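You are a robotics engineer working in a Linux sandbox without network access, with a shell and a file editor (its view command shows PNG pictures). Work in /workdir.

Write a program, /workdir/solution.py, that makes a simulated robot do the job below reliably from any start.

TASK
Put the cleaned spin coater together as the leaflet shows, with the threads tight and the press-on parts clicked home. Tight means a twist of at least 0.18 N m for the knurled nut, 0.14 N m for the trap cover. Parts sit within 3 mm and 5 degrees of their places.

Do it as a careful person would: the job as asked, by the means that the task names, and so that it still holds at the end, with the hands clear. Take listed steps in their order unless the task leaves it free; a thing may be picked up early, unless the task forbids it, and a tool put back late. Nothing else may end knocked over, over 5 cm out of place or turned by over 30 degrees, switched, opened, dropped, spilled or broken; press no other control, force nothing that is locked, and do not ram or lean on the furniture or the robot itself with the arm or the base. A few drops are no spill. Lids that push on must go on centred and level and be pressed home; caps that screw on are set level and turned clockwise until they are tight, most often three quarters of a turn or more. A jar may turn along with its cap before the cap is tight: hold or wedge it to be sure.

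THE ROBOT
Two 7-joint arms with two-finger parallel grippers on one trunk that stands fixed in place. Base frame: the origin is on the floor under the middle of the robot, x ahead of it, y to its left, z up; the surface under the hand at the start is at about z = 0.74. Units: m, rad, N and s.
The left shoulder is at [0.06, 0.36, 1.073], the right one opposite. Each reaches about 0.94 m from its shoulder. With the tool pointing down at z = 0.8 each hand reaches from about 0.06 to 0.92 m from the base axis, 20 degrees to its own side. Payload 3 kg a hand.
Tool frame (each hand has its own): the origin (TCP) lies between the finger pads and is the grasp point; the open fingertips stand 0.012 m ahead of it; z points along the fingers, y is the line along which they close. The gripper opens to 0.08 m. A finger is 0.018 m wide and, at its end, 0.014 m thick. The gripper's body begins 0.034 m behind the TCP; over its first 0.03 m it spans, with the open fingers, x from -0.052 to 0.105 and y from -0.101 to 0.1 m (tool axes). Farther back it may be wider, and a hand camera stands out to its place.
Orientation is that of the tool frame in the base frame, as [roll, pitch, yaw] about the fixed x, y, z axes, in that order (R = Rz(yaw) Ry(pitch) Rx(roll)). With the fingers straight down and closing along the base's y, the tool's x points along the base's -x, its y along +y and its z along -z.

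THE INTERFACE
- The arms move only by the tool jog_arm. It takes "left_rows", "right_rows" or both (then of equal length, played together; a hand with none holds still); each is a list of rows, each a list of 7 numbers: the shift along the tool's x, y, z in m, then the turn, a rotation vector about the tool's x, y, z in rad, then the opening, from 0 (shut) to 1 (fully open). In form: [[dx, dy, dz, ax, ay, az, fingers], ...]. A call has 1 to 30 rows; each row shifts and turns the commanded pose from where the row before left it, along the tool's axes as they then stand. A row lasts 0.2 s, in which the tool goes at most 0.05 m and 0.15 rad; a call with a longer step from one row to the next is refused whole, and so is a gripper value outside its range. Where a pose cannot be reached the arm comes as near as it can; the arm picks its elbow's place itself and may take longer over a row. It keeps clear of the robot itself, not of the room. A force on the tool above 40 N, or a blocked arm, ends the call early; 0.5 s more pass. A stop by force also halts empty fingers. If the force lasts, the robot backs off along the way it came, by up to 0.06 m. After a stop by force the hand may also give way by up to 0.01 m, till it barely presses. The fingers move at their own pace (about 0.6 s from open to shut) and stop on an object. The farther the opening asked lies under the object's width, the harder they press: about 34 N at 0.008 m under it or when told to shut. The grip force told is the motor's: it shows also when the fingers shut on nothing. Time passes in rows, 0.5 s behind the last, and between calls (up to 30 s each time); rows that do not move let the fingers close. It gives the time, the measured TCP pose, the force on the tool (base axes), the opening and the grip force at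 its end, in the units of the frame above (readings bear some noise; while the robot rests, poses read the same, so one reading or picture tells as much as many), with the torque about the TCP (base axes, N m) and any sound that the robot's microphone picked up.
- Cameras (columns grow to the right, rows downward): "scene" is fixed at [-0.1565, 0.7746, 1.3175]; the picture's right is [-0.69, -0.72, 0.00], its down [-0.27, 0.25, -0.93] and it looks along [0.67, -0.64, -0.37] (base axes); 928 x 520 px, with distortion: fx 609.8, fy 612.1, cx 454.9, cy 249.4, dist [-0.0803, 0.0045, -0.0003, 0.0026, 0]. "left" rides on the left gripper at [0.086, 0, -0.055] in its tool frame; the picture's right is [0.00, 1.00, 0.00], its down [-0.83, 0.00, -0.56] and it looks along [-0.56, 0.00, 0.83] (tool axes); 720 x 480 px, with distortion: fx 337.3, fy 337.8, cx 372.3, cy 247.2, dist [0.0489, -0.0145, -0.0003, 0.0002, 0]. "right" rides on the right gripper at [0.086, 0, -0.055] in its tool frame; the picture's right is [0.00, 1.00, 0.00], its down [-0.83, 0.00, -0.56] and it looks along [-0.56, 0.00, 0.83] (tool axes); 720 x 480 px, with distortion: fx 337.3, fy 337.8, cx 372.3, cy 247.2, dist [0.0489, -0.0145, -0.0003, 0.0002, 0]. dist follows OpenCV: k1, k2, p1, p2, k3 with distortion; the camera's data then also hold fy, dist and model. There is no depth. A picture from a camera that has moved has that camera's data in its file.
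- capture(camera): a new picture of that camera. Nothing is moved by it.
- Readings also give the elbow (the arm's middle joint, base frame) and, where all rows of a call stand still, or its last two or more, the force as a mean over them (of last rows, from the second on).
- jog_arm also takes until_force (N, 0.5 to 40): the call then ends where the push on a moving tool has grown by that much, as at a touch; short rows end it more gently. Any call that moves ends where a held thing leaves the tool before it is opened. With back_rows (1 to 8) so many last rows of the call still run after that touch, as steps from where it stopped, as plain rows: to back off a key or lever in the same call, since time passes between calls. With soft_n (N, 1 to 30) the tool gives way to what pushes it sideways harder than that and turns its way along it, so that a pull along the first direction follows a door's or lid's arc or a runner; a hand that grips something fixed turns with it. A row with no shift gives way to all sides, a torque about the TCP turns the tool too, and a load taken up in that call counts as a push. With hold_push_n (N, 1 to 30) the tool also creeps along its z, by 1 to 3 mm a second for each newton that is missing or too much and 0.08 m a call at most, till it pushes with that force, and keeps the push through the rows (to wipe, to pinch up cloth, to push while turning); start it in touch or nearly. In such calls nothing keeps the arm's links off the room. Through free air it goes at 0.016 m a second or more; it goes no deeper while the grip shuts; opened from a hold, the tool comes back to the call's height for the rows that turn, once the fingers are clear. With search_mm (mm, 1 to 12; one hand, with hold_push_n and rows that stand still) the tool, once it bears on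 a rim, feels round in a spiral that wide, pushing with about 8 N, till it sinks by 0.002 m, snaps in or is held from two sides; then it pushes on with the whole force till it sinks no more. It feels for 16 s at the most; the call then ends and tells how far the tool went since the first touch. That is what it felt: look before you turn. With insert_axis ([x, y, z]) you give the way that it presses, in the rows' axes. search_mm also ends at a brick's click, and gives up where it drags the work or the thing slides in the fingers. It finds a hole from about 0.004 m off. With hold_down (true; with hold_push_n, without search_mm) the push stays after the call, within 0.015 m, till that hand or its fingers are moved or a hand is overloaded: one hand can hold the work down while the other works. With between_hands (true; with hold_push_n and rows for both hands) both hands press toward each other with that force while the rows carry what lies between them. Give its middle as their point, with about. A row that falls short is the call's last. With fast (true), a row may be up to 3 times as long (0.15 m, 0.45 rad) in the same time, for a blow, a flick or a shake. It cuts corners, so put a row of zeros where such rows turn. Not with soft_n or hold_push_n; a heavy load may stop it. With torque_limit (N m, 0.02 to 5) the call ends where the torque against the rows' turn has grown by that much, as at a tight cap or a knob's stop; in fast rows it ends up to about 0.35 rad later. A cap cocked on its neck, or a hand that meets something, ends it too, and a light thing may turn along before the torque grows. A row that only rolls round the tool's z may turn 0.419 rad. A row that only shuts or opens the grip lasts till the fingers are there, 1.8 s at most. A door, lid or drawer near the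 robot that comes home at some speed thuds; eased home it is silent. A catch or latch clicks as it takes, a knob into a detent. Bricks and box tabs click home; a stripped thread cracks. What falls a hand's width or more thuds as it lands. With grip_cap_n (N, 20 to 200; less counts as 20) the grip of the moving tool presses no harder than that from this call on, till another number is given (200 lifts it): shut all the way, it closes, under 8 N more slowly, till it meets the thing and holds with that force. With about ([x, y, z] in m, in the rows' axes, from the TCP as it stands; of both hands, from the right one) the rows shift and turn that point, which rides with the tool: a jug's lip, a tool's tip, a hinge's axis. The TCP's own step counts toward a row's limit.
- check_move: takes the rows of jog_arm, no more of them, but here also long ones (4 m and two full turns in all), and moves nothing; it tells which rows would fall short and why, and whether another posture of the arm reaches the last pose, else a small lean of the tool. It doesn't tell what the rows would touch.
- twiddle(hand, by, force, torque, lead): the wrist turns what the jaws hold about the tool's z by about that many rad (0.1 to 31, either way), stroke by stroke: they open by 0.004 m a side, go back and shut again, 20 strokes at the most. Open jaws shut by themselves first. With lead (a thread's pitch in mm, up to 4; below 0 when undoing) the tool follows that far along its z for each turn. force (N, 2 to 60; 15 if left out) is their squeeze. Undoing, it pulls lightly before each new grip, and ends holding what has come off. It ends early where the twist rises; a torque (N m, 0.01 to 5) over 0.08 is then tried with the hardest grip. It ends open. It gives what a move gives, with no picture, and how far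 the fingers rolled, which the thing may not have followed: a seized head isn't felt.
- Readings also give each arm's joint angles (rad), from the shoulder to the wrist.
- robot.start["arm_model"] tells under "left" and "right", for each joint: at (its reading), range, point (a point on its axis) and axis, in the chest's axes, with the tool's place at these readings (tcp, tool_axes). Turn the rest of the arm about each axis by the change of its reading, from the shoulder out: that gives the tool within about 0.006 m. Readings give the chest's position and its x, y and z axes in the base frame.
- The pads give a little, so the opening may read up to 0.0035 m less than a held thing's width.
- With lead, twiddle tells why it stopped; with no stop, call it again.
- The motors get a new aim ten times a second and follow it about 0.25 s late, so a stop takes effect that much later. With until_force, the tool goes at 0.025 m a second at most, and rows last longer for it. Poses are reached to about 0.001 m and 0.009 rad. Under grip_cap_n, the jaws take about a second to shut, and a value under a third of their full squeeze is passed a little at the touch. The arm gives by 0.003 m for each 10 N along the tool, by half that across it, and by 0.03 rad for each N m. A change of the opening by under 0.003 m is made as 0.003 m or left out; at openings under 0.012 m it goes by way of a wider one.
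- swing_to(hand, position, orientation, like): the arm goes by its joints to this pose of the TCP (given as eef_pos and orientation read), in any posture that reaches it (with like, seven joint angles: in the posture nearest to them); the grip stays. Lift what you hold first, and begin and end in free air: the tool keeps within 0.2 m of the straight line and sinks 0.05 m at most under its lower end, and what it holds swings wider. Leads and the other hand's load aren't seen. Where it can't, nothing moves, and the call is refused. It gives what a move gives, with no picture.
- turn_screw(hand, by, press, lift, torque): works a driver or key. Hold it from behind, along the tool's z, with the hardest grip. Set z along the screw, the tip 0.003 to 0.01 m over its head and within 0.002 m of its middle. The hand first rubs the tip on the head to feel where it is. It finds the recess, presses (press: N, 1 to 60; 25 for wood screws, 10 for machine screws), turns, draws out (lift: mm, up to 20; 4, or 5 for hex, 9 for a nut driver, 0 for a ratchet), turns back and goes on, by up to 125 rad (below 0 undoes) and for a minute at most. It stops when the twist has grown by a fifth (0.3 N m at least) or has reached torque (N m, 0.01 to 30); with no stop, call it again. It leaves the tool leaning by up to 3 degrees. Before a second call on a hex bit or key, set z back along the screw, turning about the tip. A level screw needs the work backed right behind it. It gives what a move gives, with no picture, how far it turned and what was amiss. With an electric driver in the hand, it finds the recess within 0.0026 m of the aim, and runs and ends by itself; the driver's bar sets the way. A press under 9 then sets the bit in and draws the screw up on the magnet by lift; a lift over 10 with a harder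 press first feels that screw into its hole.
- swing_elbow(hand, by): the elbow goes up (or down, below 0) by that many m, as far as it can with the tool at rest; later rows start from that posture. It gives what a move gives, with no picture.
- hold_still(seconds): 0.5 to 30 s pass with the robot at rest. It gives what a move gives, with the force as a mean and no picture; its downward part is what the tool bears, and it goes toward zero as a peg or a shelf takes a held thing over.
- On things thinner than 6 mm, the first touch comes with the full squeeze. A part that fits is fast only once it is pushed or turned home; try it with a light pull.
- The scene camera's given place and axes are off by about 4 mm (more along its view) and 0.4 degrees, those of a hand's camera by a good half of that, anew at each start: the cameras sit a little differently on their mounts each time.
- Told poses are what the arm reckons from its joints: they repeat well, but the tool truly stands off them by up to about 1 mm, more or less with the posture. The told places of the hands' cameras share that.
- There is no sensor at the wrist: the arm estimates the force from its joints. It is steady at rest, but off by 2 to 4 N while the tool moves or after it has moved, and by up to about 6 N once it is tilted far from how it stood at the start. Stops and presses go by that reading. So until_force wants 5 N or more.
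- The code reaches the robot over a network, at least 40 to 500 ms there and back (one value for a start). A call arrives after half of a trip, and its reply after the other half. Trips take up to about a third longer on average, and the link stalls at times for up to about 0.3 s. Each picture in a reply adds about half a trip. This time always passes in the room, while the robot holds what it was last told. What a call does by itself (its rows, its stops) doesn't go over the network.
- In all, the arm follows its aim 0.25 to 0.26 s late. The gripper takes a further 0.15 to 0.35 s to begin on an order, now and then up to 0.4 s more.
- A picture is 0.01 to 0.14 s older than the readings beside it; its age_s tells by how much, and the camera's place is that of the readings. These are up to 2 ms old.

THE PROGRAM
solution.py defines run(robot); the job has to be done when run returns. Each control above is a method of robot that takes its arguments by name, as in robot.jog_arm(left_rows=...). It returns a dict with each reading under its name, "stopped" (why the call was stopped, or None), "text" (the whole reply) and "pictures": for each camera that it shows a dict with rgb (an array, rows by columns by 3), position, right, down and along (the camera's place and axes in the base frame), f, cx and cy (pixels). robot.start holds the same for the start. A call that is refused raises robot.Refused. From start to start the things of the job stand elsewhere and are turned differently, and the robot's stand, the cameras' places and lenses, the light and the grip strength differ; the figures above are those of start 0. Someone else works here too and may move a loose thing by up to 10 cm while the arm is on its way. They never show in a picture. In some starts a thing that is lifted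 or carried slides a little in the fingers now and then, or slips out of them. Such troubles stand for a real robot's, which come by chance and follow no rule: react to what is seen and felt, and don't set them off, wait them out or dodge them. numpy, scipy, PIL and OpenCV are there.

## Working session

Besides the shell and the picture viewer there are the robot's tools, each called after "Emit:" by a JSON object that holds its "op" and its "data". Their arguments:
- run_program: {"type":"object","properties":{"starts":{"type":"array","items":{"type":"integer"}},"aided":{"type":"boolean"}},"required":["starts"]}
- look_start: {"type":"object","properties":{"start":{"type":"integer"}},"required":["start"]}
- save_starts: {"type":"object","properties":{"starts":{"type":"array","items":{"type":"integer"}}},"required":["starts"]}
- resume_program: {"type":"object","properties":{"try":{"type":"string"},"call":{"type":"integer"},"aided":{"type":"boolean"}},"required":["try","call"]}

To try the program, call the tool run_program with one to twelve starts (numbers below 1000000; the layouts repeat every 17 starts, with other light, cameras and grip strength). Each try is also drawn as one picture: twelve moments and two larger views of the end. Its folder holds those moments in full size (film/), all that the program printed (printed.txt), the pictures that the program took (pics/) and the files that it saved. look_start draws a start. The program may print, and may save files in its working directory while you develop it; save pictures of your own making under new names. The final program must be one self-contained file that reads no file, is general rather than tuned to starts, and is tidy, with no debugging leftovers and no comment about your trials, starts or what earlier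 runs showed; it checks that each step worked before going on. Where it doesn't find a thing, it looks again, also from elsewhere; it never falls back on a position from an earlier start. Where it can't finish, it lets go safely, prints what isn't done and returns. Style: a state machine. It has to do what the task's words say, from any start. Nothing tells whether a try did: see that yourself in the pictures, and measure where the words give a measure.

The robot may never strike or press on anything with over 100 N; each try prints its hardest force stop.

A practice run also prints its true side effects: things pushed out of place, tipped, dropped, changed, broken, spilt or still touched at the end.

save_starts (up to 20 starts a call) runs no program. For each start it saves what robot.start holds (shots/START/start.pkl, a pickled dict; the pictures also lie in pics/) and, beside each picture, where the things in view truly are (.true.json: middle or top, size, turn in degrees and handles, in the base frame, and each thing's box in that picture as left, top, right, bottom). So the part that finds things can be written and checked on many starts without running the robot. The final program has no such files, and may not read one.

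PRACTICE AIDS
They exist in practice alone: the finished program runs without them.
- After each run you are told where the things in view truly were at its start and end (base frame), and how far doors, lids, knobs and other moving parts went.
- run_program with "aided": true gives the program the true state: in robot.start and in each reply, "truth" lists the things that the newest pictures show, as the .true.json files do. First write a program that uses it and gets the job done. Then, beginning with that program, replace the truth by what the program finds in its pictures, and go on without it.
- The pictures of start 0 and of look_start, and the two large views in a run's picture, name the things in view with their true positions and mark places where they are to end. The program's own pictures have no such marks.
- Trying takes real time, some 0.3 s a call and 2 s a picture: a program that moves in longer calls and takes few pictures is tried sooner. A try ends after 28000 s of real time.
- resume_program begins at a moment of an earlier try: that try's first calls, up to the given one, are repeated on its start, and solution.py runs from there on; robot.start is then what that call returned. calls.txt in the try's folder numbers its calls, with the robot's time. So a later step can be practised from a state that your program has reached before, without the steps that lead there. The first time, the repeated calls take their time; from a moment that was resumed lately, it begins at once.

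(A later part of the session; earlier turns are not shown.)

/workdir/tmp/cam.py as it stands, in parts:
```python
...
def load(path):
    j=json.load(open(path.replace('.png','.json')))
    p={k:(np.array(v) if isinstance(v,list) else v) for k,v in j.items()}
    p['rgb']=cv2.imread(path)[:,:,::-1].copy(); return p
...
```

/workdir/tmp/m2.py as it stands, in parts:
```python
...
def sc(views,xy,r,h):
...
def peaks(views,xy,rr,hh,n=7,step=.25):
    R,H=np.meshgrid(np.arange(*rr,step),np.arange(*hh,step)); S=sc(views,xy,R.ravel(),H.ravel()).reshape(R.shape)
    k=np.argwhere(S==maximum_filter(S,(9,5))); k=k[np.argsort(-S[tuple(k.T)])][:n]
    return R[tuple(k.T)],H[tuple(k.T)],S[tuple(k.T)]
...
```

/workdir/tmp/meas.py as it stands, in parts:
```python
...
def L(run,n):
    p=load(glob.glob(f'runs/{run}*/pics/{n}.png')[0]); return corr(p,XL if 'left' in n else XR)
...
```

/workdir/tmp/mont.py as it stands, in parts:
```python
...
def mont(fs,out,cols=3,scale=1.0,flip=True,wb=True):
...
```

```bash
cd /workdir; cat tmp/cam.py tmp/meas.py tmp/m2.py tmp/mont.py tmp/base_explore.py tmp/coll.py; cat solution.py
```

```text
import numpy as np, cv2, json, pickle
def load(path):
    j=json.load(open(path.replace('.png','.json')))
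    p={k:(np.array(v) if isinstance(v,list) else v) for k,v in j.items()}
    p['rgb']=cv2.imread(path)[:,:,::-1].copy(); return p
def K(p): return np.array([[p['f'],0,p['cx']],[0,p['fy'],p['cy']],[0,0,1.]])
def Rc(p):
    M=np.array([p['right'],p['down'],p['along']]).T
    u,s,v=np.linalg.svd(M); return u@v
def ray(p,uv):
    n=cv2.undistortPoints(np.array(uv,float).reshape(-1,1,2),K(p),np.array(p['dist'],float)).reshape(-1,2)
    return np.c_[n,np.ones(len(n))]@Rc(p).T
def onz(p,uv,z):
    d=ray(p,uv); return p['position']+d*((z-p['position'][2])/d[:,2])[:,None]
def proj(p,X):
    c=(np.array(X,float).reshape(-1,3)-p['position'])@Rc(p)
    return cv2.projectPoints(c,np.zeros(3),np.zeros(3),K(p),np.array(p['dist'],float))[0].reshape(-1,2)
def tri(ps,uvs):
    A=np.zeros((3,3));b=np.zeros(3)
    for p,uv in zip(ps,uvs):
        d=ray(p,uv)[0];d/=np.linalg.norm(d);M=np.eye(3)-np.outer(d,d);A+=M;b+=M@p['position']
    return np.linalg.solve(A,b)
# dev: fit profile dimensions
import sys,glob; sys.path.insert(0,'tmp')
from ba import *
np.set_printoptions(suppress=True,precision=2,linewidth=170)
XL=np.array([-0.12,0.11,-3.53,1.72,1.06,-4.5])/1000; XR=np.array([-0.76,2.07,-2.22,-3.33,2.04,-0.17])/1000
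def L(run,n):
    p=load(glob.glob(f'runs/{run}*/pics/{n}.png')[0]); return corr(p,XL if 'left' in n else XR)
def side(p,o,S=10000,w=.04,h=(-.012,.06),axis=np.array([0,0,1.])):
    # rectify onto vertical plane through the axis
    v=o-p['position']; e=np.cross(v,axis); e/=np.linalg.norm(e)
    U,V=np.meshgrid(np.arange(-w,w,1/S),np.arange(h[1],h[0],-1/S))
    X=o+U[...,None]*e+V[...,None]*axis
    m=proj(p,X).reshape(*U.shape,2).astype('f4')
    return cv2.remap(p['rgb'],m[...,0],m[...,1],cv2.INTER_CUBIC)
def circles_fit(views,circ,xy0,z0,show=None,reach=(3,2,1.2,1.2),freez=False,sc=3):
    """views: list of pics; circ: list of [r,h,mode] mm; mode: 'all','near','far'. all r,h free (prior 1mm)"""
    C=np.array([c[:2] for c in circ],float); x=np.r_[0,0,C.ravel()]; x0=x.copy()
    sd=np.r_[3,3,np.array([[1.,1. if len(c)<4 else 0.01] for c in circ]).ravel()]
    def pts(x,k,th):
        r,h=x[2+2*k],x[3+2*k]
        return np.c_[xy0[0]+(x[0]+r*np.cos(th))/1e3,xy0[1]+(x[1]+r*np.sin(th))/1e3,np.full(len(th),z0+h/1e3)]
    for rc in reach:
        obs=[]
        for p in views:
            im=cv2.GaussianBlur(p['rgb'].astype('f4'),(0,0),.5)
            d=p['position'][:2]-xy0; az=np.arctan2(d[1],d[0])
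            for k,c in enumerate(circ):
                half={'all':np.pi,'near':1.3,'far':1.2,'wide':2.0,'sides':np.pi}[c[2]]
                th=az+(np.pi if c[2]=='far' else 0)+np.linspace(-half,half,60,endpoint=False)
                uv=proj(p,pts(x,k,th)); t=proj(p,pts(x,k,th+.01))-uv; t/=np.linalg.norm(t,axis=1)[:,None]; n=np.c_[t[:,1],-t[:,0]]
                s=np.arange(-rc-.75,rc+.76,.25)
                g=(uv[:,None]+s[None,:,None]*n[:,None]).astype('f4')
                v=cv2.remap(im,g[...,0],g[...,1],cv2.INTER_CUBIC); G=np.linalg.norm(v[:,4:]-v[:,:-4],axis=2); s=s[2:-2]
                pk=(G[:,1:-1]>=G[:,:-2])&(G[:,1:-1]>G[:,2:]); sco=G[:,1:-1]*pk*np.exp(-(s[1:-1]/rc)**2); j=sco.argmax(1)
                ok=(sco.max(1)>2.5)&(uv[:,1]<478)&(uv[:,1]>2)&(uv[:,0]>2)&(uv[:,0]<718)
                obs.append((p,k,th[ok],(uv+n*s[1:-1][j][:,None])[ok],n[ok],np.minimum(sco.max(1)/15,1)[ok]))
        obs=[o for o in obs if len(o[2])]
        def res(x): return np.concatenate([((proj(p,pts(x,k,th))-q)*n).sum(1)*w for p,k,th,q,n,w in obs]+[(x-x0)/sd*.3])
        s=least_squares(res,x,loss='cauchy',f_scale=.3); x=s.x
    ims=[]
    for p in views:
        c=proj(p,pts(x,int(np.argmax(C[:,0])),np.linspace(0,6.28,30))); allp=np.vstack([proj(p,pts(x,k,np.linspace(0,6.28,30))) for k in range(len(circ))])
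        m=(allp.min(0)+allp.max(0))/2; hw=(allp.max(0)-allp.min(0)).max()/2+6; S=160/hw
        M=np.array([[-S,0,160+S*m[0]],[0,-S,160+S*m[1]]])
        im=cv2.warpAffine(p['rgb'],M,(320,320),flags=cv2.INTER_CUBIC).astype(float); im=((im/np.percentile(im,99)).clip(0,1)**.6*255).astype('u1')[:,:,::-1].copy()
        for o in obs:
            if o[0] is p:
                for u in proj(p,pts(x,o[1],o[2]))[::2]: cv2.circle(im,tuple(np.round(M@np.r_[u,1]).astype(int)),1,(255,0,0),-1)
        ims.append(im)
    return x[:2],x[2:].reshape(-1,2),ims
from meas import *
from scipy.ndimage import maximum_filter
from scipy.optimize import minimize
def field(p):
    if 'F' not in p:
        im=cv2.GaussianBlur(p['rgb'].astype('f4'),(0,0),.6); gx=cv2.Sobel(im,-1,1,0,ksize=3)/8; gy=cv2.Sobel(im,-1,0,1,ksize=3)/8
        a=(gx*gx).sum(2);b=(gy*gy).sum(2);c=(gx*gy).sum(2); m=np.sqrt(a+b)+1e-6
        p['F']=np.dstack([a-b,2*c])/(m*(m+8))[...,None]
    return p['F']
def pj(p,X):
    c=(X-p['position'])@Rc(p); x=c[...,0]/c[...,2]; y=c[...,1]/c[...,2]; r=x*x+y*y; k=p['dist']; f=1+k[0]*r+k[1]*r*r
    return np.stack([p['cx']+p['f']*(x*f+2*k[2]*x*y+k[3]*(r+2*x*x)),p['cy']+p['fy']*(y*f+k[2]*(r+2*y*y)+2*k[3]*x*y)],-1)
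def sc(views,xy,r,h):
    out=0
    for p in views:
        d=p['position'][:2]-xy; th=np.arctan2(d[1],d[0])+np.linspace(-np.pi,np.pi,48,endpoint=False)
        f=lambda th: pj(p,np.stack([xy[0]+r[:,None]*np.cos(th)/1e3,xy[1]+r[:,None]*np.sin(th)/1e3,.74+h[:,None]/1e3+0*th],-1))
        uv=f(th); t=f(th+.01)-uv; a=2*np.arctan2(t[...,1],t[...,0])
        v=np.vstack([cv2.remap(field(p),u.astype('f4'),None,cv2.INTER_LINEAR) for u in np.array_split(uv,len(uv)//30000+1)])
        out=out+np.maximum(-(v[...,0]*np.cos(a)+v[...,1]*np.sin(a)),-.05).mean(1)
    return out/len(views)
def peaks(views,xy,rr,hh,n=7,step=.25):
    R,H=np.meshgrid(np.arange(*rr,step),np.arange(*hh,step)); S=sc(views,xy,R.ravel(),H.ravel()).reshape(R.shape)
    k=np.argwhere(S==maximum_filter(S,(9,5))); k=k[np.argsort(-S[tuple(k.T)])][:n]
    return R[tuple(k.T)],H[tuple(k.T)],S[tuple(k.T)]
def go(name,views,xy,rr,hh,n=7,loc=None):
    xy=np.array(xy,float)
    for it in range(3):
        r,h,s=peaks(views,xy,rr,hh,3,.5)
        o=minimize(lambda x:-sc(views,xy+x[:2]/1e3,r+x[2:5],h+x[5:8]).sum(),np.zeros(8),method='Nelder-Mead',options=dict(initial_simplex=np.vstack([np.zeros(8),np.eye(8)*.7]),xatol=.03,fatol=1e-4)); xy=xy+o.x[:2]/1e3
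    r,h,s=peaks(views,xy,rr,hh,n); print(name,(xy*1000 if loc is None else loc(xy)),' '.join('(%.1f,%.1f|%d)'%(a,b,c*100) for a,b,c in sorted(zip(r,h,s),key=lambda t:-t[1])))
if __name__=='__main__':
    V=lambda *a:[L(*v.split(':')) for v in a]
    go('ring',V('006:032_left','006:037_left','005:031_left','005:003_left'),(.7815,.3485),(38,70),(0,42),9)
    go('guard',V('006:082_left','006:011_left'),(.3777,.1925),(4,28),(-1,14),5)
    go('adapter',V('006:128_right','006:334_right','004:000_right'),(.688,-.367),(2,31),(-1,13))
    go('filter',V('006:171_right','006:300_right','006:334_right'),(.774,-.287),(2,17),(-1,46),8)
    go('jar',V('006:214_right','005:023_left','005:025_left','005:031_left'),(.531,-.0695),(12,22),(-1,52),9)
    go('cover',V('006:330_right','006:255_right','004:000_right'),(.5725,-.323),(15,21),(-1,44),5)
    go('knob',V('006:390_left','005:031_left','003:008_left','006:037_left'),(.7505,.1155),(9,14),(-1,20),4)
    go('large',V('006:275_right','006:218_right'),(.481,-.1725),(5,27),(12,24),8)
    go('medium',V('006:234_left','005:023_left','005:025_left'),(.4255,.0226),(3,18),(12,24),8)
    B=V(*['005:%03d_left'%i for i in (3,6,8,11,13,18,21,23,25,28,31,34)])
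    a=np.radians(-86.8); Rb=np.array([[np.cos(a),-np.sin(a)],[np.sin(a),np.cos(a)]]); c=np.array([.5785,.1432])
    loc=lambda xy:(xy-c)@Rb*1000
    for n,xy,rr,hh in (('spindle',(.5764,.2012),(2,20),(60,110)),('post',(.5819,.0966),(7,15),(60,125)),('ring',(.5676,.0333),(18,28),(60,80)),('trap',(.6413,.037),(8,18),(60,80)),('rpm',(.5178,.0306),(1.5,9),(60,80)),('p15',(.5211,.0936),(1.5,6),(60,78)),('p32',(.641,.1003),(1.5,6),(60,78))):
        go(n,B,xy,rr,hh,7 if n=='spindle' else 4,loc)
import cv2,numpy as np,sys,glob,os
def mont(fs,out,cols=3,scale=1.0,flip=True,wb=True):
    ims=[]
    for f in fs:
        i=cv2.imread(f)
        if flip and 'scene' not in f: i=i[::-1,::-1].copy()
        if wb:
            w=np.percentile(i.reshape(-1,3),97,axis=0); w=np.maximum(w,w.max()*.45); i=np.clip(i/w*235,0,255).astype('u1')
        i=cv2.resize(i,(int(720*scale),int(480*scale)),interpolation=cv2.INTER_AREA if scale<1 else cv2.INTER_CUBIC)
        cv2.putText(i,os.path.basename(f)[:-4],(3,15),0,.5,(255,0,0),2); ims.append(i)
    while len(ims)%cols: ims.append(ims[0]*0)
    cv2.imwrite(out,np.vstack([np.hstack(ims[i:i+cols]) for i in range(0,len(ims),cols)]))
if __name__=='__main__':
    run=sys.argv[1]; a,b=int(sys.argv[2]),int(sys.argv[3]); cols=int(sys.argv[4]) if len(sys.argv)>4 else 3; sc=float(sys.argv[5]) if len(sys.argv)>5 else 1
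    fs=sorted(glob.glob(f'runs/{run}*/pics/*.png'),key=lambda f:(int(os.path.basename(f).split('_')[0]),f))[3:]
    print(len(fs)); mont(fs[a:b],'tmp/a.png',cols,sc)
import numpy as np, time
from scipy.spatial.transform import Rotation as Rot
def R_of(rpy): return Rot.from_euler('xyz',rpy).as_matrix()
DOWN=np.diag([-1.,1,-1])
def Rz(a): return Rot.from_euler('z',a).as_matrix()
def Ry(a): return Rot.from_euler('y',a).as_matrix()
def Rx(a): return Rot.from_euler('x',a).as_matrix()
CAM=np.array([0.086,0,-0.055])
class Bot:
    def __init__(s,robot):
        s.r=robot; s.last=robot.start; s.open={'left':1.,'right':1.}
    def pose(s,h): return np.array(s.last[h+'_eef_pos']),R_of(s.last[h+'_orientation'])
    def rows(s,h,p,R,step=0.045,rstep=0.14,start=None):
        p0,R0=start or s.pose(h)
        rv=Rot.from_matrix(R0.T@R).as_rotvec(); d=np.array(p)-p0
        n=max(1,int(np.ceil(max(np.linalg.norm(d)/step,np.linalg.norm(rv)/rstep))))
        out=[]
        for i in range(n):
            Ri=R0@Rot.from_rotvec(rv*i/n).as_matrix()
            out.append([*map(float,Ri.T@d/n),*map(float,rv/n),s.open[h]])
        return out
    def jog(s,h,rows,**kw):
        for i in range(0,len(rows),30):
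            s.last=s.r.jog_arm(**{h+'_rows':rows[i:i+30]},**kw)
            if s.last['stopped']: print('STOP',s.last['stopped']); break
        return s.last
    def go(s,h,p,R,step=0.045,**kw):
        s.jog(h,s.rows(h,p,R,step),**kw)
        q,Q=s.pose(h)
        print(h,'go',np.round(p,4),'err',np.round(q-p,4),np.round(Rot.from_matrix(Q@R.T).as_rotvec(),3),'F',s.last[h+'_ft_force'],'t',s.last['clock'],'pics',list(s.last.get('pictures',{})))
    def cap(s,h):
        return s.r.capture(camera=h)
def _box(x0,x1,y0,y1,z0,z1,s=6):
    g=[np.linspace(a,b,max(2,int(abs(b-a)/s)+1)) for a,b in ((x0,x1),(y0,y1),(z0,z1))]
    return np.stack(np.meshgrid(*g),-1).reshape(-1,3)
def hand_points(w):
    h=w*500; P=[_box(-20,20,-102,102,-34,-34),_box(-52,-30,-15,15,-40,-40),_box(78,107,-13,13,-44,-44),_box(20,80,-8,8,-65,-65),_box(-44,44,-90,90,-110,-110,12)]
    for s in (-1,1):
        P+=[_box(-9,9,s*h,s*(h+14),12,12,4),_box(-10,10,s*h,s*(h+20),-10,-10,4),_box(-10,10,s*h,s*(h+27),-22,-22,4)]
    return np.vstack(P)/1000
def clearance(P,obs):
    best=1
    for o in obs:
        if o[0]=='c': d=np.hypot(P[:,0]-o[1],P[:,1]-o[2])-o[3]; top=o[4]
        else:
            q=np.abs((P[:,:2]-o[1:3])@Rz(o[3])[:2,:2])-np.array(o[4:6]); d=np.where(q.max(1)<0,q.max(1),np.linalg.norm(np.maximum(q,0),axis=1)); top=o[6]
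        best=min(best,np.maximum(d,P[:,2]-top).min())
    return best
import numpy as np, time
from scipy.spatial.transform import Rotation as Rot
def R_of(rpy): return Rot.from_euler('xyz',rpy).as_matrix()
DOWN=np.diag([-1.,1,-1])
def Rz(a): return Rot.from_euler('z',a).as_matrix()
def Ry(a): return Rot.from_euler('y',a).as_matrix()
def Rx(a): return Rot.from_euler('x',a).as_matrix()
CAM=np.array([0.086,0,-0.055])
class Bot:
    def __init__(s,robot):
        s.r=robot; s.last=robot.start; s.open={'left':1.,'right':1.}
    def pose(s,h): return np.array(s.last[h+'_eef_pos']),R_of(s.last[h+'_orientation'])
    def rows(s,h,p,R,step=0.045,rstep=0.14,start=None):
        p0,R0=start or s.pose(h)
        rv=Rot.from_matrix(R0.T@R).as_rotvec(); d=np.array(p)-p0
        n=max(1,int(np.ceil(max(np.linalg.norm(d)/step,np.linalg.norm(rv)/rstep))))
        out=[]
        for i in range(n):
            Ri=R0@Rot.from_rotvec(rv*i/n).as_matrix()
            out.append([*map(float,Ri.T@d/n),*map(float,rv/n),s.open[h]])
        return out
    def jog(s,h,rows,**kw):
        for i in range(0,len(rows),30):
            s.last=s.r.jog_arm(**{h+'_rows':rows[i:i+30]},**kw)
            if s.last['stopped']: print('STOP',s.last['stopped']); break
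        return s.last
    def go(s,h,p,R,step=0.045,**kw):
        s.jog(h,s.rows(h,p,R,step),**kw)
        q,Q=s.pose(h)
        print(h,'go',np.round(p,4),'err',np.round(q-p,4),np.round(Rot.from_matrix(Q@R.T).as_rotvec(),3),'F',s.last[h+'_ft_force'],'t',s.last['clock'],'pics',list(s.last.get('pictures',{})))
    def cap(s,h):
        return s.r.capture(camera=h)
def run(robot):
    b=Bot(robot)
    go=lambda h,p,R=DOWN: b.jog(h,b.rows(h,p,R))
    for h,s in (('right',-1),('left',1)):
        p,_=b.pose(h); go(h,[p[0],p[1],1.08]); go(h,[.34,s*.58,1.08])
    for h,s in (('right',-1),('left',1)):
        for x,y in ((.34,.58),(.53,.58),(.72,.58),(.74,.34),(.72,.10),(.53,.10),(.53,.34),(.34,.10),(.34,.34)):
            go(h,[x,s*y,1.08]); b.cap(h)
        go(h,[.34,s*.58,1.08])
```

View /workdir/tmp/leaf0.png

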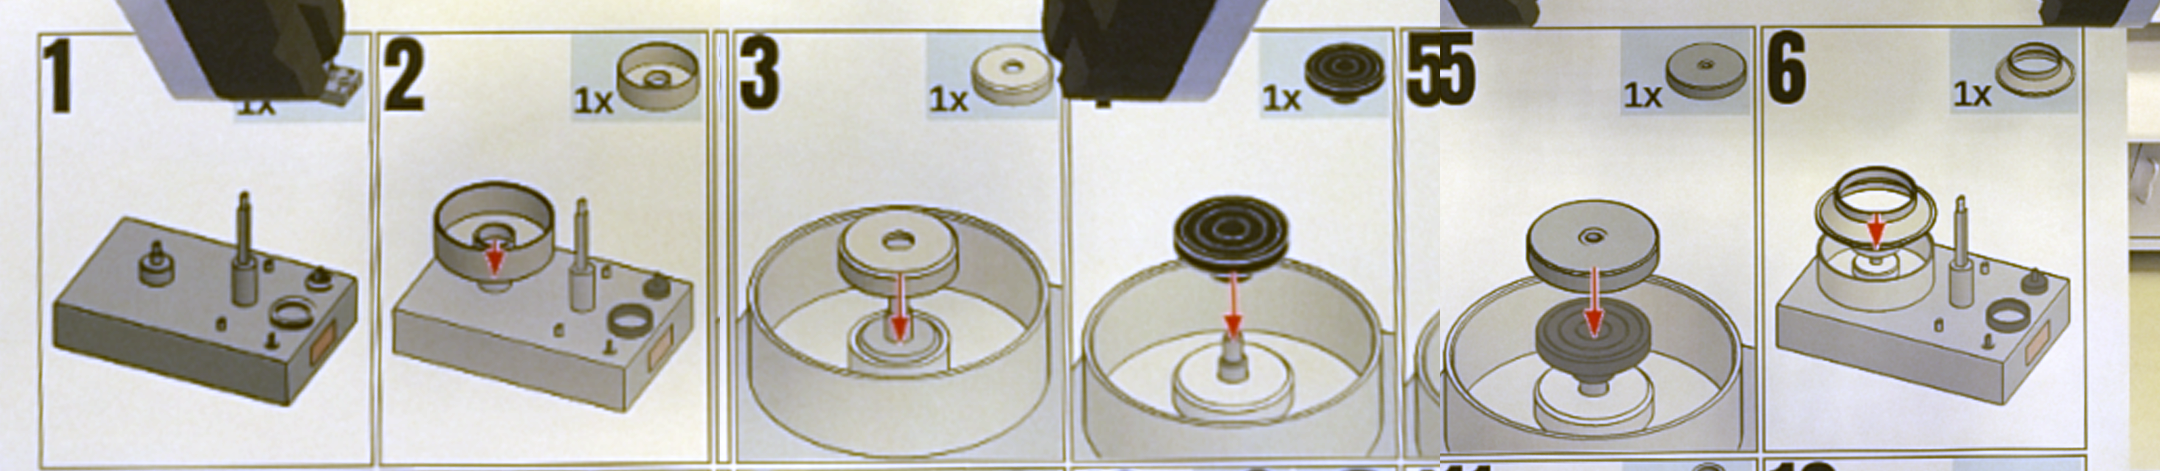

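```bash
cd /workdir; python3 - <<'E'
import sys; sys.path.insert(0,'tmp')
from mont import mont
import glob
fs=[glob.glob(f'runs/005_start9/pics/{i:03d}_left.png')[0] for i in (3,8,13,21,25,34)]
mont(fs,'tmp/b.png',2,1.0)
E
ls runs/005_start9/pics | head -50; cat shots/9/pics/*left*.true.json | head -c 2500
```

```text
000_left.json
000_left.png
000_right.json
000_right.png
000_scene.json
000_scene.png
003_left.json
003_left.png
006_left.json
006_left.png
008_left.json
008_left.png
011_left.json
011_left.png
013_left.json
013_left.png
018_left.json
018_left.png
021_left.json
021_left.png
023_left.json
023_left.png
025_left.json
025_left.png
028_left.json
028_left.png
031_left.json
031_left.png
034_left.json
034_left.png
038_right.json
038_right.png
041_right.json
041_right.png
044_right.json
044_right.png
046_right.json
046_right.png
048_left.json
048_left.png
051_left.json
051_left.png
053_left.json
053_left.png
054_right.json
054_right.png
{"time_s": 0.0, "things": [{"name": "coater base", "centre": [0.578, 0.143, 0.842], "size": [0.28, 0.18, 0.204], "yaw": -87.0, "tilt": 0, "foot_top_z": [0.74, 0.943], "box": [139, 133, 462, 342]}, {"name": "catch bowl", "centre": [0.555, 0.381, 0.761], "size": [0.13, 0.13, 0.042], "yaw": -90.0, "tilt": 0, "foot_top_z": [0.74, 0.782], "box": [474, 140, 622, 269]}, {"name": "spindle guard", "centre": [0.377, 0.192, 0.746], "size": [0.052, 0.052, 0.012], "yaw": -5.0, "tilt": 0, "foot_top_z": [0.74, 0.752], "box": [329, 0, 394, 39]}, {"name": "fragment adapter", "centre": [0.688, -0.367, 0.745], "size": [0.058, 0.058, 0.01], "yaw": -125.0, "tilt": 0, "foot_top_z": [0.74, 0.75]}, {"name": "splash ring", "centre": [0.781, 0.348, 0.759], "size": [0.134, 0.134, 0.039], "yaw": -104.0, "tilt": 0, "foot_top_z": [0.74, 0.779], "box": [426, 307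, 520, 380]}, {"name": "coater lid", "centre": [0.594, 0.547, 0.753], "size": [0.094, 0.089, 0.027], "yaw": -77.0, "tilt": 0, "foot_top_z": [0.74, 0.767], "box": [628, 194, 726, 267]}, {"name": "post sleeve", "centre": [0.449, -0.076, 0.769], "size": [0.025, 0.024, 0.058], "yaw": -3.0, "tilt": 0, "foot_top_z": [0.74, 0.798], "box": [-2, 75, 87, 123]}, {"name": "dispense arm", "centre": [0.422, 0.325, 0.748], "size": [0.133, 0.028, 0.016], "yaw": 62.0, "tilt": 0, "foot_top_z": [0.74, 0.756], "box": [441, -1, 589, 120]}, {"name": "syringe filter", "centre": [0.774, -0.287, 0.762], "size": [0.03, 0.03, 0.044], "yaw": -78.0, "tilt": 0, "foot_top_z": [0.74, 0.784], "box": [-1, 333, 35, 363]}, {"name": "bronze element", "centre": [0.376, -0.32, 0.752], "size": [0.018, 0.017, 0.024], "yaw": 34.0, "tilt": 0, "foot_top_z": [0.74, 0.764]}, {"name": "waste jar", "centre": [0.531, -0.07, 0.765], "size": [0.04, 0.04, 0.05], "yaw": -52.0, "tilt": 0, "foot_top_z": [0.74, 0.79], "box": [66, 158, 137, 210]}, {"name": "medium chuck", "centre": [0.425, 0.022, 0.751], "size": [0.032, 0.032, 0.022], "yaw": -135.0, "tilt": 0, "foot_top_z": [0.74, 0.762], "box": [137, 44, 183, 89]}, {"name": "small chuck", "centre": [0.506, -0.351, 0.751], "size": [0.015, 0.015, 0.022], "yaw": -126.0, "tilt": 0, "foot_top_z": [0.74, 0.762]}, {"name": "large chuck", "centre": [0.481, -0.173, 0.751], "size": [0.05, 0.05, 0.022], "yaw": 30.0, "tilt": 0, "foot_top_z": [0.74, 0.762], "box": [-2, 132, 3, 153]}, {"name": "knurled nut", "centre": [0.626, -0.189, 0.748], "size": [0.027, 0.026, 0.016], "yaw": -175.0, "tilt": 0, "foot_top_z": [0.74, 0.756], "box": [25, 244, 57, 2
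```

View /workdir/tmp/b.png

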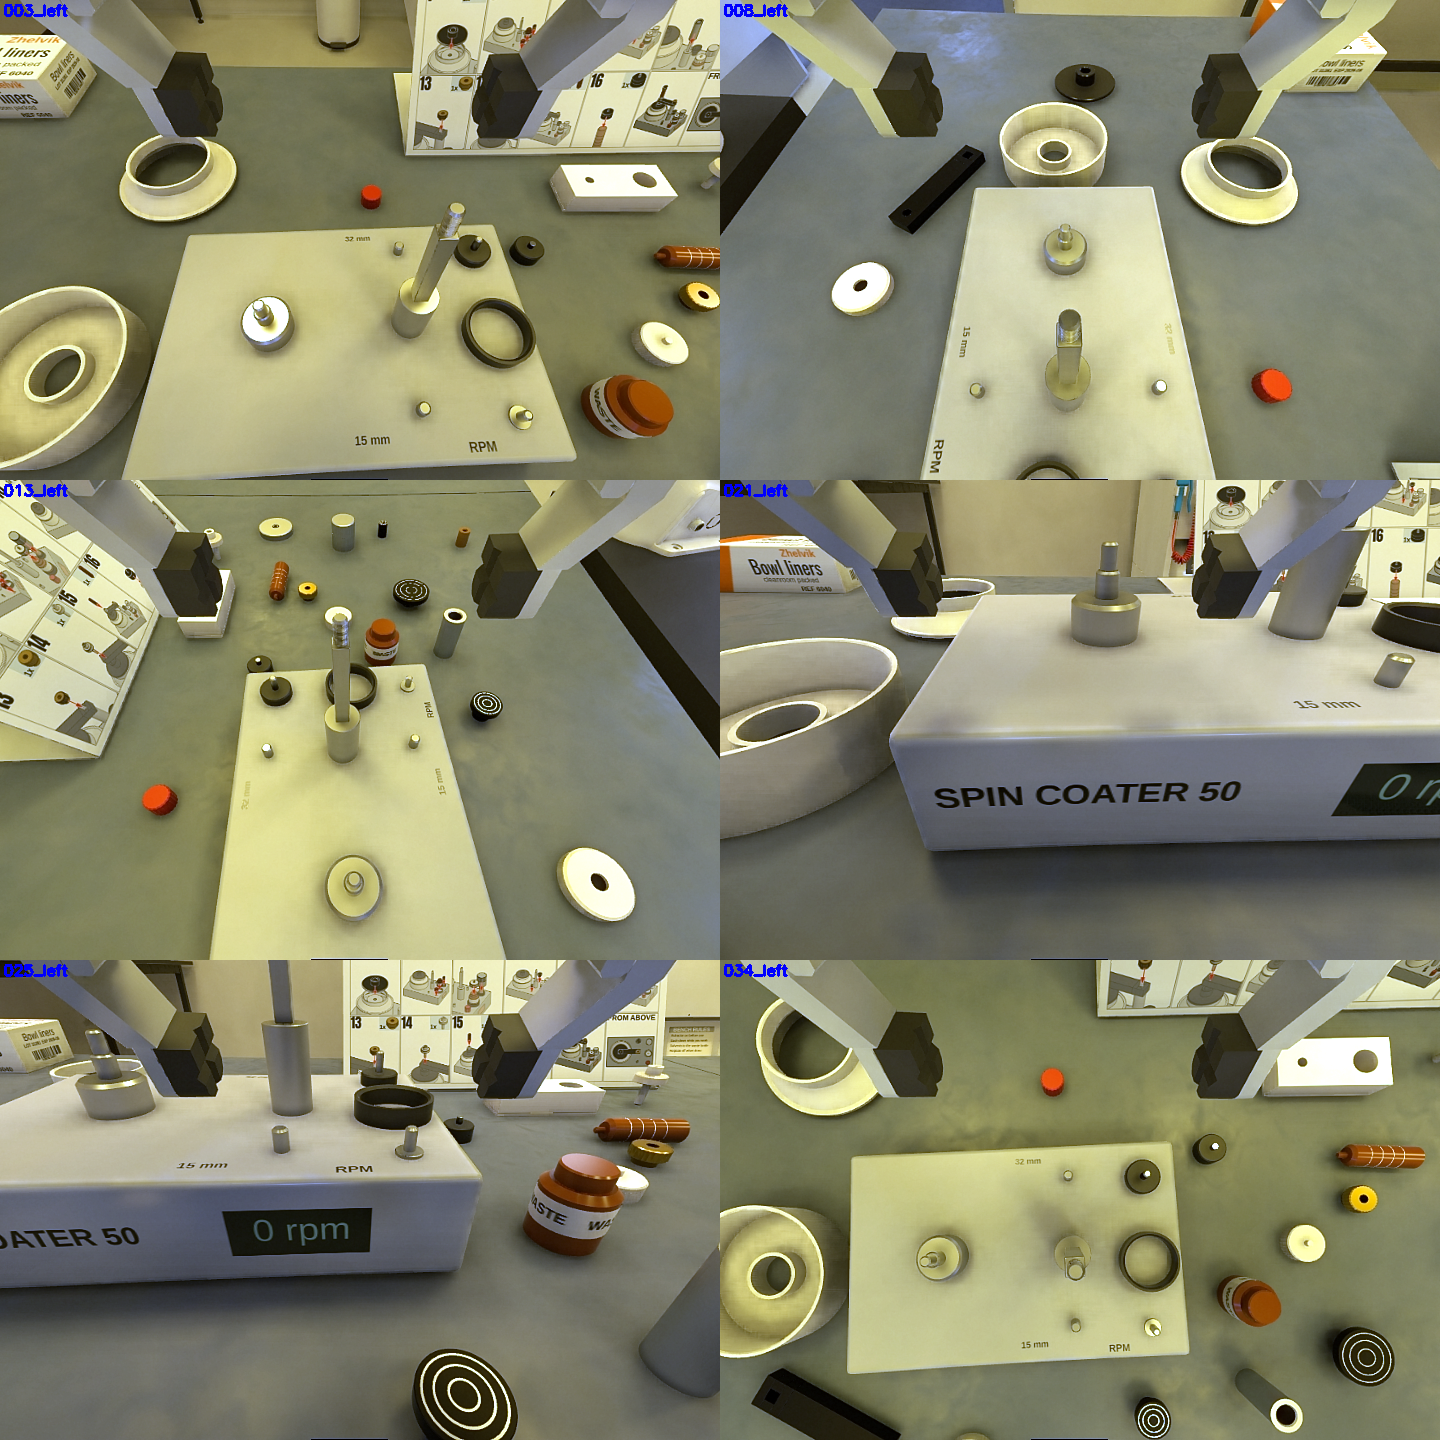

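View /workdir/tmp/leaf1.png

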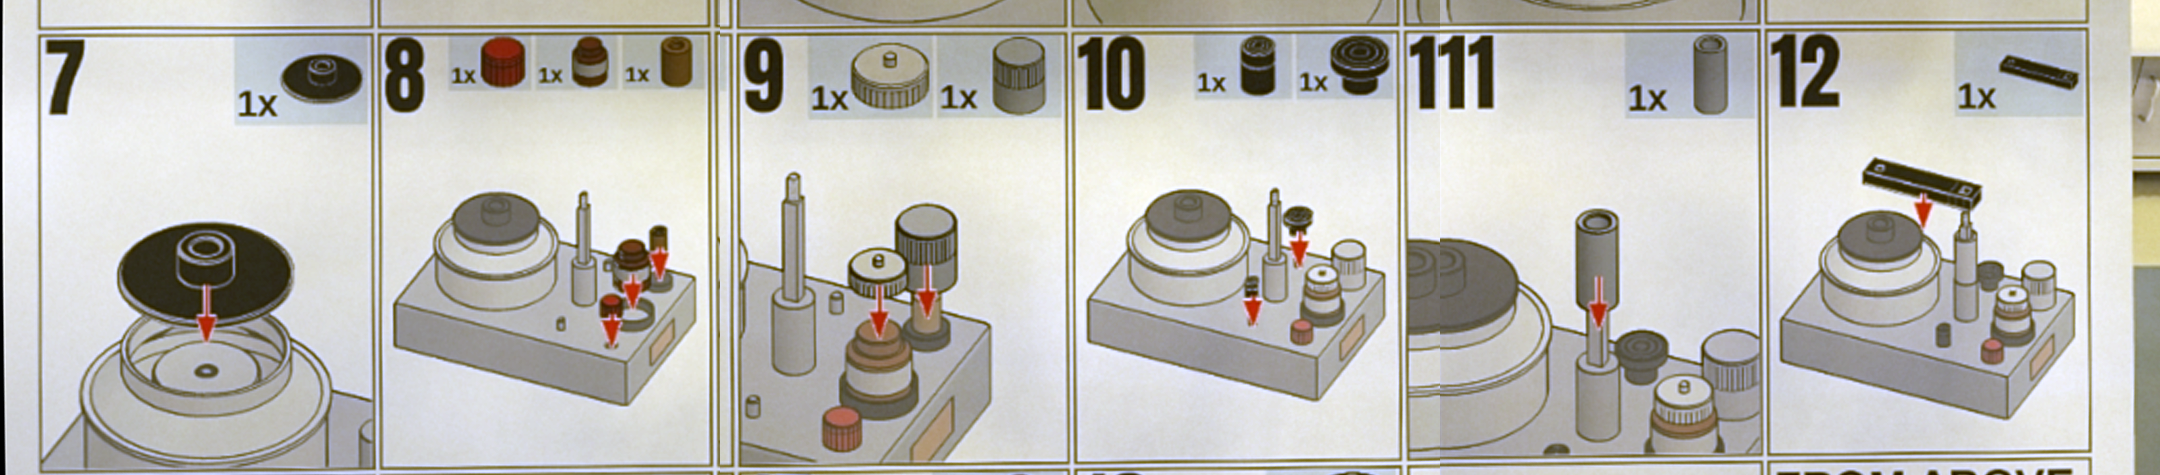

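View /workdir/tmp/leaf2.png

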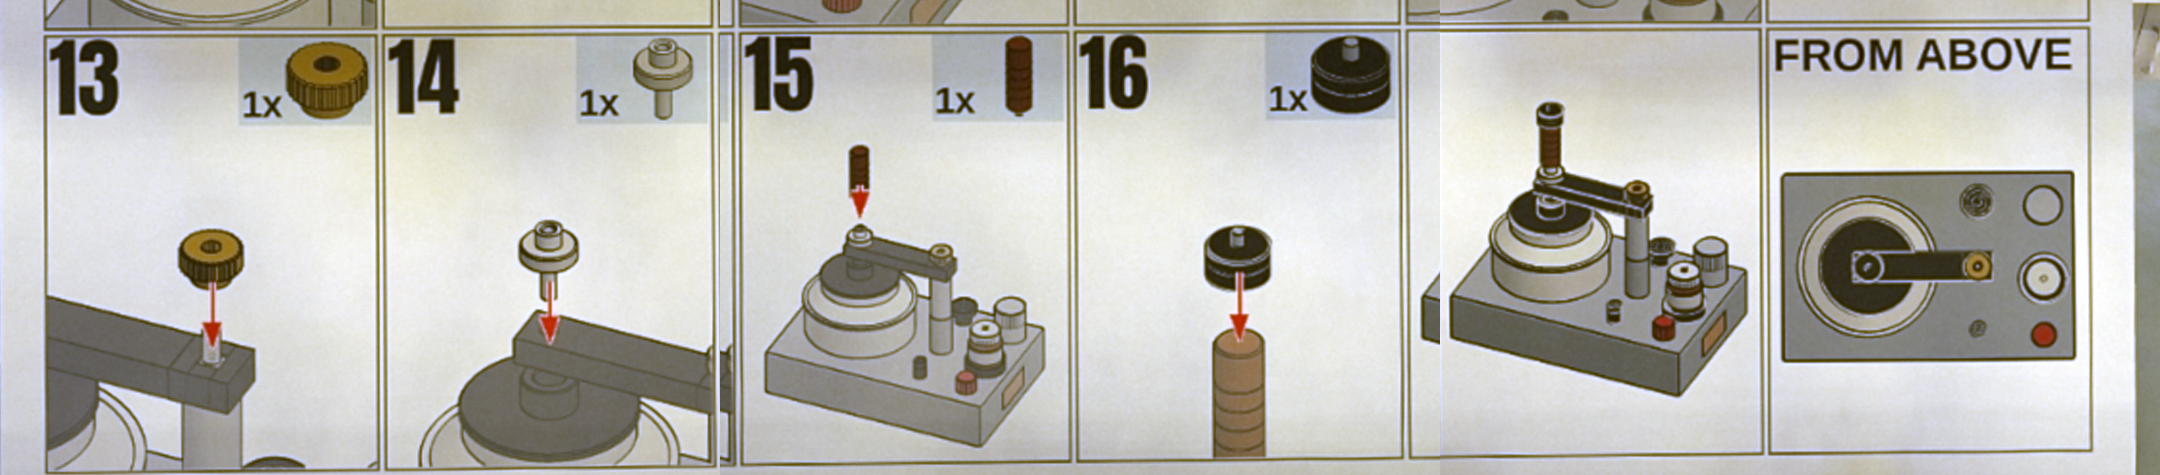

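```bash
cd /workdir; cat tmp/ba.py; cat > tmp/m3.py <<'E'
from m2 import *
def go2(name,views,xy,rr,hh,n=7,loc=None,k=3):
    xy=np.array(xy,float)
    for it in range(3):
        r,h,s=peaks(views,xy,rr,hh,k,.5); m=len(r)
        o=minimize(lambda x:-sc(views,xy+x[:2]/1e3,r+x[2:2+m],h+x[2+m:]).sum(),np.zeros(2+2*m),method='Nelder-Mead',options=dict(initial_simplex=np.vstack([np.zeros(2+2*m),np.eye(2+2*m)*.7]),xatol=.03,fatol=1e-4)); xy=xy+o.x[:2]/1e3
    r,h,s=peaks(views,xy,rr,hh,n); print(name,(xy*1000 if loc is None else loc(xy)),' '.join('(%.1f,%.1f|%d)'%(a,b,c*100) for a,b,c in sorted(zip(r,h,s),key=lambda t:-t[1])))
V=lambda *a:[L(*v.split(':')) for v in a]
go2('knob',V('006:390_left','005:031_left','003:008_left','006:037_left'),(.7505,.1155),(9,14),(-1,20),4)
go2('large',V('006:275_right','006:218_right'),(.481,-.1725),(5,27),(12,24),8)
go2('medium',V('006:234_left','005:023_left','005:025_left'),(.4255,.0226),(3,18),(12,24),8)
B=V(*['005:%03d_left'%i for i in (3,6,8,11,13,18,21,23,25,28,31,34)])
a=np.radians(-86.8); Rb=np.array([[np.cos(a),-np.sin(a)],[np.sin(a),np.cos(a)]]); c=np.array([.5785,.1432])
loc=lambda xy:(xy-c)@Rb*1000
for n,xy,rr,hh in (('spindle',(.5764,.2012),(2,20),(60,110)),('post',(.5819,.0966),(7,15),(60,125)),('ring',(.5676,.0333),(18,28),(60,80)),('trap',(.6413,.037),(8,18),(60,80)),('rpm',(.5178,.0306),(1.5,9),(60,80)),('p15',(.5211,.0936),(1.5,6),(60,78)),('p32',(.641,.1003),(1.5,6),(60,78))):
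    go2(n,B,xy,rr,hh,7 if n=='spindle' else 4,loc)
E
cd /workdir && python3 -c "
import sys; sys.path.insert(0,'tmp'); exec(open('tmp/m3.py').read())"
```

```text
import sys,glob; sys.path.insert(0,'tmp')
from cam import *
from scipy.optimize import least_squares
from scipy.spatial.transform import Rotation as Rot
def corr(p,x):
    q=dict(p); R=Rc(p); q['position']=p['position']+R@x[:3]; R2=R@Rot.from_rotvec(x[3:6]).as_matrix()
    q['right'],q['down'],q['along']=R2.T; return q
def calib(P):
    sift=cv2.SIFT_create(contrastThreshold=0.02); F=[]
    for p in P:
        m=np.full((480,720),255,'u1'); m[330:]=0
        k,d=sift.detectAndCompute(cv2.cvtColor(p['rgb'],cv2.COLOR_RGB2GRAY),m)
        F.append((np.array([a.pt for a in k])-0.25,d))
    M=[]
    for i in range(len(P)):
        for j in range(i):
            if np.linalg.norm(P[i]['position']-P[j]['position'])<0.02: continue
            m=[a for a,b in cv2.BFMatcher().knnMatch(F[i][1],F[j][1],k=2) if a.distance<0.7*b.distance]
            if len(m)<3: continue
            M.append([i,j,F[i][0][[a.queryIdx for a in m]],F[j][0][[a.trainIdx for a in m]]])
    def res(x,split=False):
        Q=[corr(p,x) for p in P]; out=[]
        for i,j,a,b in M:
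            da=ray(Q[i],a);db=ray(Q[j],b);t=Q[j]['position']-Q[i]['position']
            na=np.cross(t,da);nb=np.cross(t,db)
            out.append((na*db).sum(1)/np.sqrt((na**2).sum(1)+(nb**2).sum(1))*337)
        return out if split else np.concatenate(out)
    x=np.zeros(6)
    for th in (12,3,1.5):
        for m,r in zip(M,res(x,True)):
            k=abs(r)<th; m[2]=m[2][k]; m[3]=m[3][k]
        M[:]=[m for m in M if len(m[2])]
        s=least_squares(res,x,loss='soft_l1',f_scale=.3,x_scale=1e-3); x=s.x
    print('n',len(s.fun),'med',np.median(abs(s.fun)),'x',np.round(x*1000,2),'sd',np.round(np.sqrt(np.diag(np.linalg.inv(s.jac.T@s.jac)))*300,2))
    return x
knob [750.69 115.69] (11.5,18.0|71) (12.0,1.2|29)
large [ 480.62 -172.69] (8.0,23.2|44) (21.8,23.2|44) (15.5,23.2|44) (6.8,23.0|44) (20.5,23.0|44) (14.2,23.0|44) (25.0,22.5|36) (25.5,17.5|33)
medium [425.52  22.67] (10.0,22.5|89) (5.2,22.5|89) (13.0,22.5|87) (14.0,22.5|84) (9.0,22.2|90) (4.2,22.2|90) (16.0,22.0|64) (12.0,18.5|60)
spindle [-58.49   0.52] (2.8,108.5|59) (4.2,107.2|45) (2.8,106.8|53) (6.0,94.8|49) (6.0,83.5|42) (15.8,83.2|65) (18.2,81.5|58)
post [46.44 -0.49] (12.8,112.8|41) (7.0,112.0|22) (13.0,63.5|37) (10.0,61.8|19)
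ring [108.53 -13.23] (23.2,75.8|57) (20.0,74.2|47) (19.8,64.8|39) (22.8,62.5|48)
trap [110.71  57.84] (17.8,78.8|16) (14.0,71.2|51) (15.5,64.0|44) (9.8,61.5|18)
rpm [108.82 -66.78] (1.5,77.5|33) (2.8,65.5|31) (6.5,65.5|30) (7.5,64.0|33)
p15 [ 45.98 -60.32] (2.8,75.5|62) (4.2,74.5|51) (4.5,67.5|35) (4.2,63.8|50)
p32 [47.04 61.69] (2.8,74.5|38) (1.5,65.0|11) (4.0,63.0|28)
```

```bash
cd /workdir; python3 - <<'E'
import pickle, numpy as np
s=pickle.load(open('shots/9/start.pkl','rb'))
print([k for k in s])
for h in ('left','right'):
    m=s['arm_model'][h]
    print(type(m), m if not isinstance(m,dict) else {k:v for k,v in m.items()})
print(s['chest position'],s['chest axes'])
print({k:(v if k!='rgb' else v.shape) for k,v in s['pictures']['left'].items()})
E
cat runs/006_start9/calls.txt | head -8; ls runs/006_start9
```

```text
['stopped', 'text', 'clock', 'left_eef_pos', 'left_orientation', 'left_ft_force', 'left_torque', 'left_opening', 'left_gripper_force', 'left_joint angles', 'left_elbow', 'right_eef_pos', 'right_orientation', 'right_ft_force', 'right_torque', 'right_opening', 'right_gripper_force', 'right_joint angles', 'right_elbow', 'chest position', 'chest axes', 'head pan, tilt', 'pictures', 'arm_model']
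<class 'dict'> {'at': [0.23178, -0.26162, 0.13003, 2.474, 0.04171, 0.92694, 0.33196], 'range': [[-2.86234, 2.86234], [-1.72788, 1.72788], [-2.86234, 2.86234], [0.10472, 3.03687], [-2.86234, 2.86234], [-0.57596, 3.12414], [-3.64774, 2.07694]], 'point': [[0.06, 0.36, 0.0], [0.06, 0.36, 0.0], [-0.0195, 0.3788, 0.3053], [0.0549, 0.3502, 0.3264], [0.3909, 0.2306, 0.162], [0.3909, 0.2306, 0.162], [0.4742, 0.2018, 0.055]], 'axis': [[0.0, 0.0, -1.0], [0.2297, 0.9733, 0.0], [0.2517, -0.0594, -0.966], [0.3498, 0.9362, 0.0335], [-0.7563, 0.261, 0.5999], [0.3264, 0.9452, 0.0002], [-0.0005, 0.0, 1.0]], 'slides': [False, False, False, False, False, False, False], 'tcp': [0.4742, 0.2018, -0.045], 'tool_axes': [[-1.0, 0.0005, -0.0005], [0.0005, 1.0, 0.0], [0.0005, 0.0, -1.0]]}
<class 'dict'> {'at': [0.10489, 0.11676, 0.06877, 2.00346, -0.0096, 1.02154, 0.17855], 'range': [[-2.86234, 2.86234], [-1.72788, 1.72788], [-2.86234, 2.86234], [0.10472, 3.03687], [-2.86234, 2.86234], [-0.57596, 3.12414], [-3.64774, 2.07694]], 'point': [[0.06, -0.36, 0.0], [0.06, -0.36, 0.0], [0.0966, -0.3561, 0.3138], [0.1773, -0.3419, 0.3043], [0.5422, -0.277, 0.1742], [0.5422, -0.277, 0.1742], [0.6288, -0.2614, 0.0673]], 'axis': [[0.0, 0.0, 1.0], [-0.1048, 0.9945, 0.0], [0.1158, 0.0122, 0.9932], [-0.1724, 0.985, 0.008], [0.8395, 0.1512, -0.5219], [-0.1774, 0.9841, -0.0002], [0.0003, -0.0001, -1.0]], 'slides': [False, False, False, False, False, False, False], 'tcp': [0.6289, -0.2614, -0.0327], 'tool_axes': [[-1.0, 0.0002, -0.0003], [0.0002, 1.0, -0.0001], [0.0003, -0.0001, -1.0]]}
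[0.0004, 0.0001, 1.073] [[1.0, 0.0, 0.0], [0.0, 1.0, 0.0], [0.0, 0.0, 1.0]]
{'position': array([0.3887, 0.2026, 1.0827]), 'right': array([ 1.1e-03,  1.0e+00, -3.0e-04]), 'down': array([ 8.268e-01, -7.000e-04,  5.624e-01]), 'along': array([ 5.624e-01, -7.000e-04, -8.268e-01]), 'f': 337.3, 'cx': 372.3, 'cy': 247.2, 'fy': 337.8, 'dist': array([ 0.0489, -0.0145, -0.0003,  0.0002,  0.    ]), 'model': 'radial', 'age_s': 0.028, 'rgb': (480, 720, 3)}
1 2.1 s jog_arm
2 4.9 s jog_arm
3 8.0 s jog_arm
4 9.8 s jog_arm
5 10.2 s capture
6 13.2 s jog_arm
7 15.3 s jog_arm
8 18.1 s jog_arm
calls.txt
film
film.png
pics
printed.txt
solution.py
```

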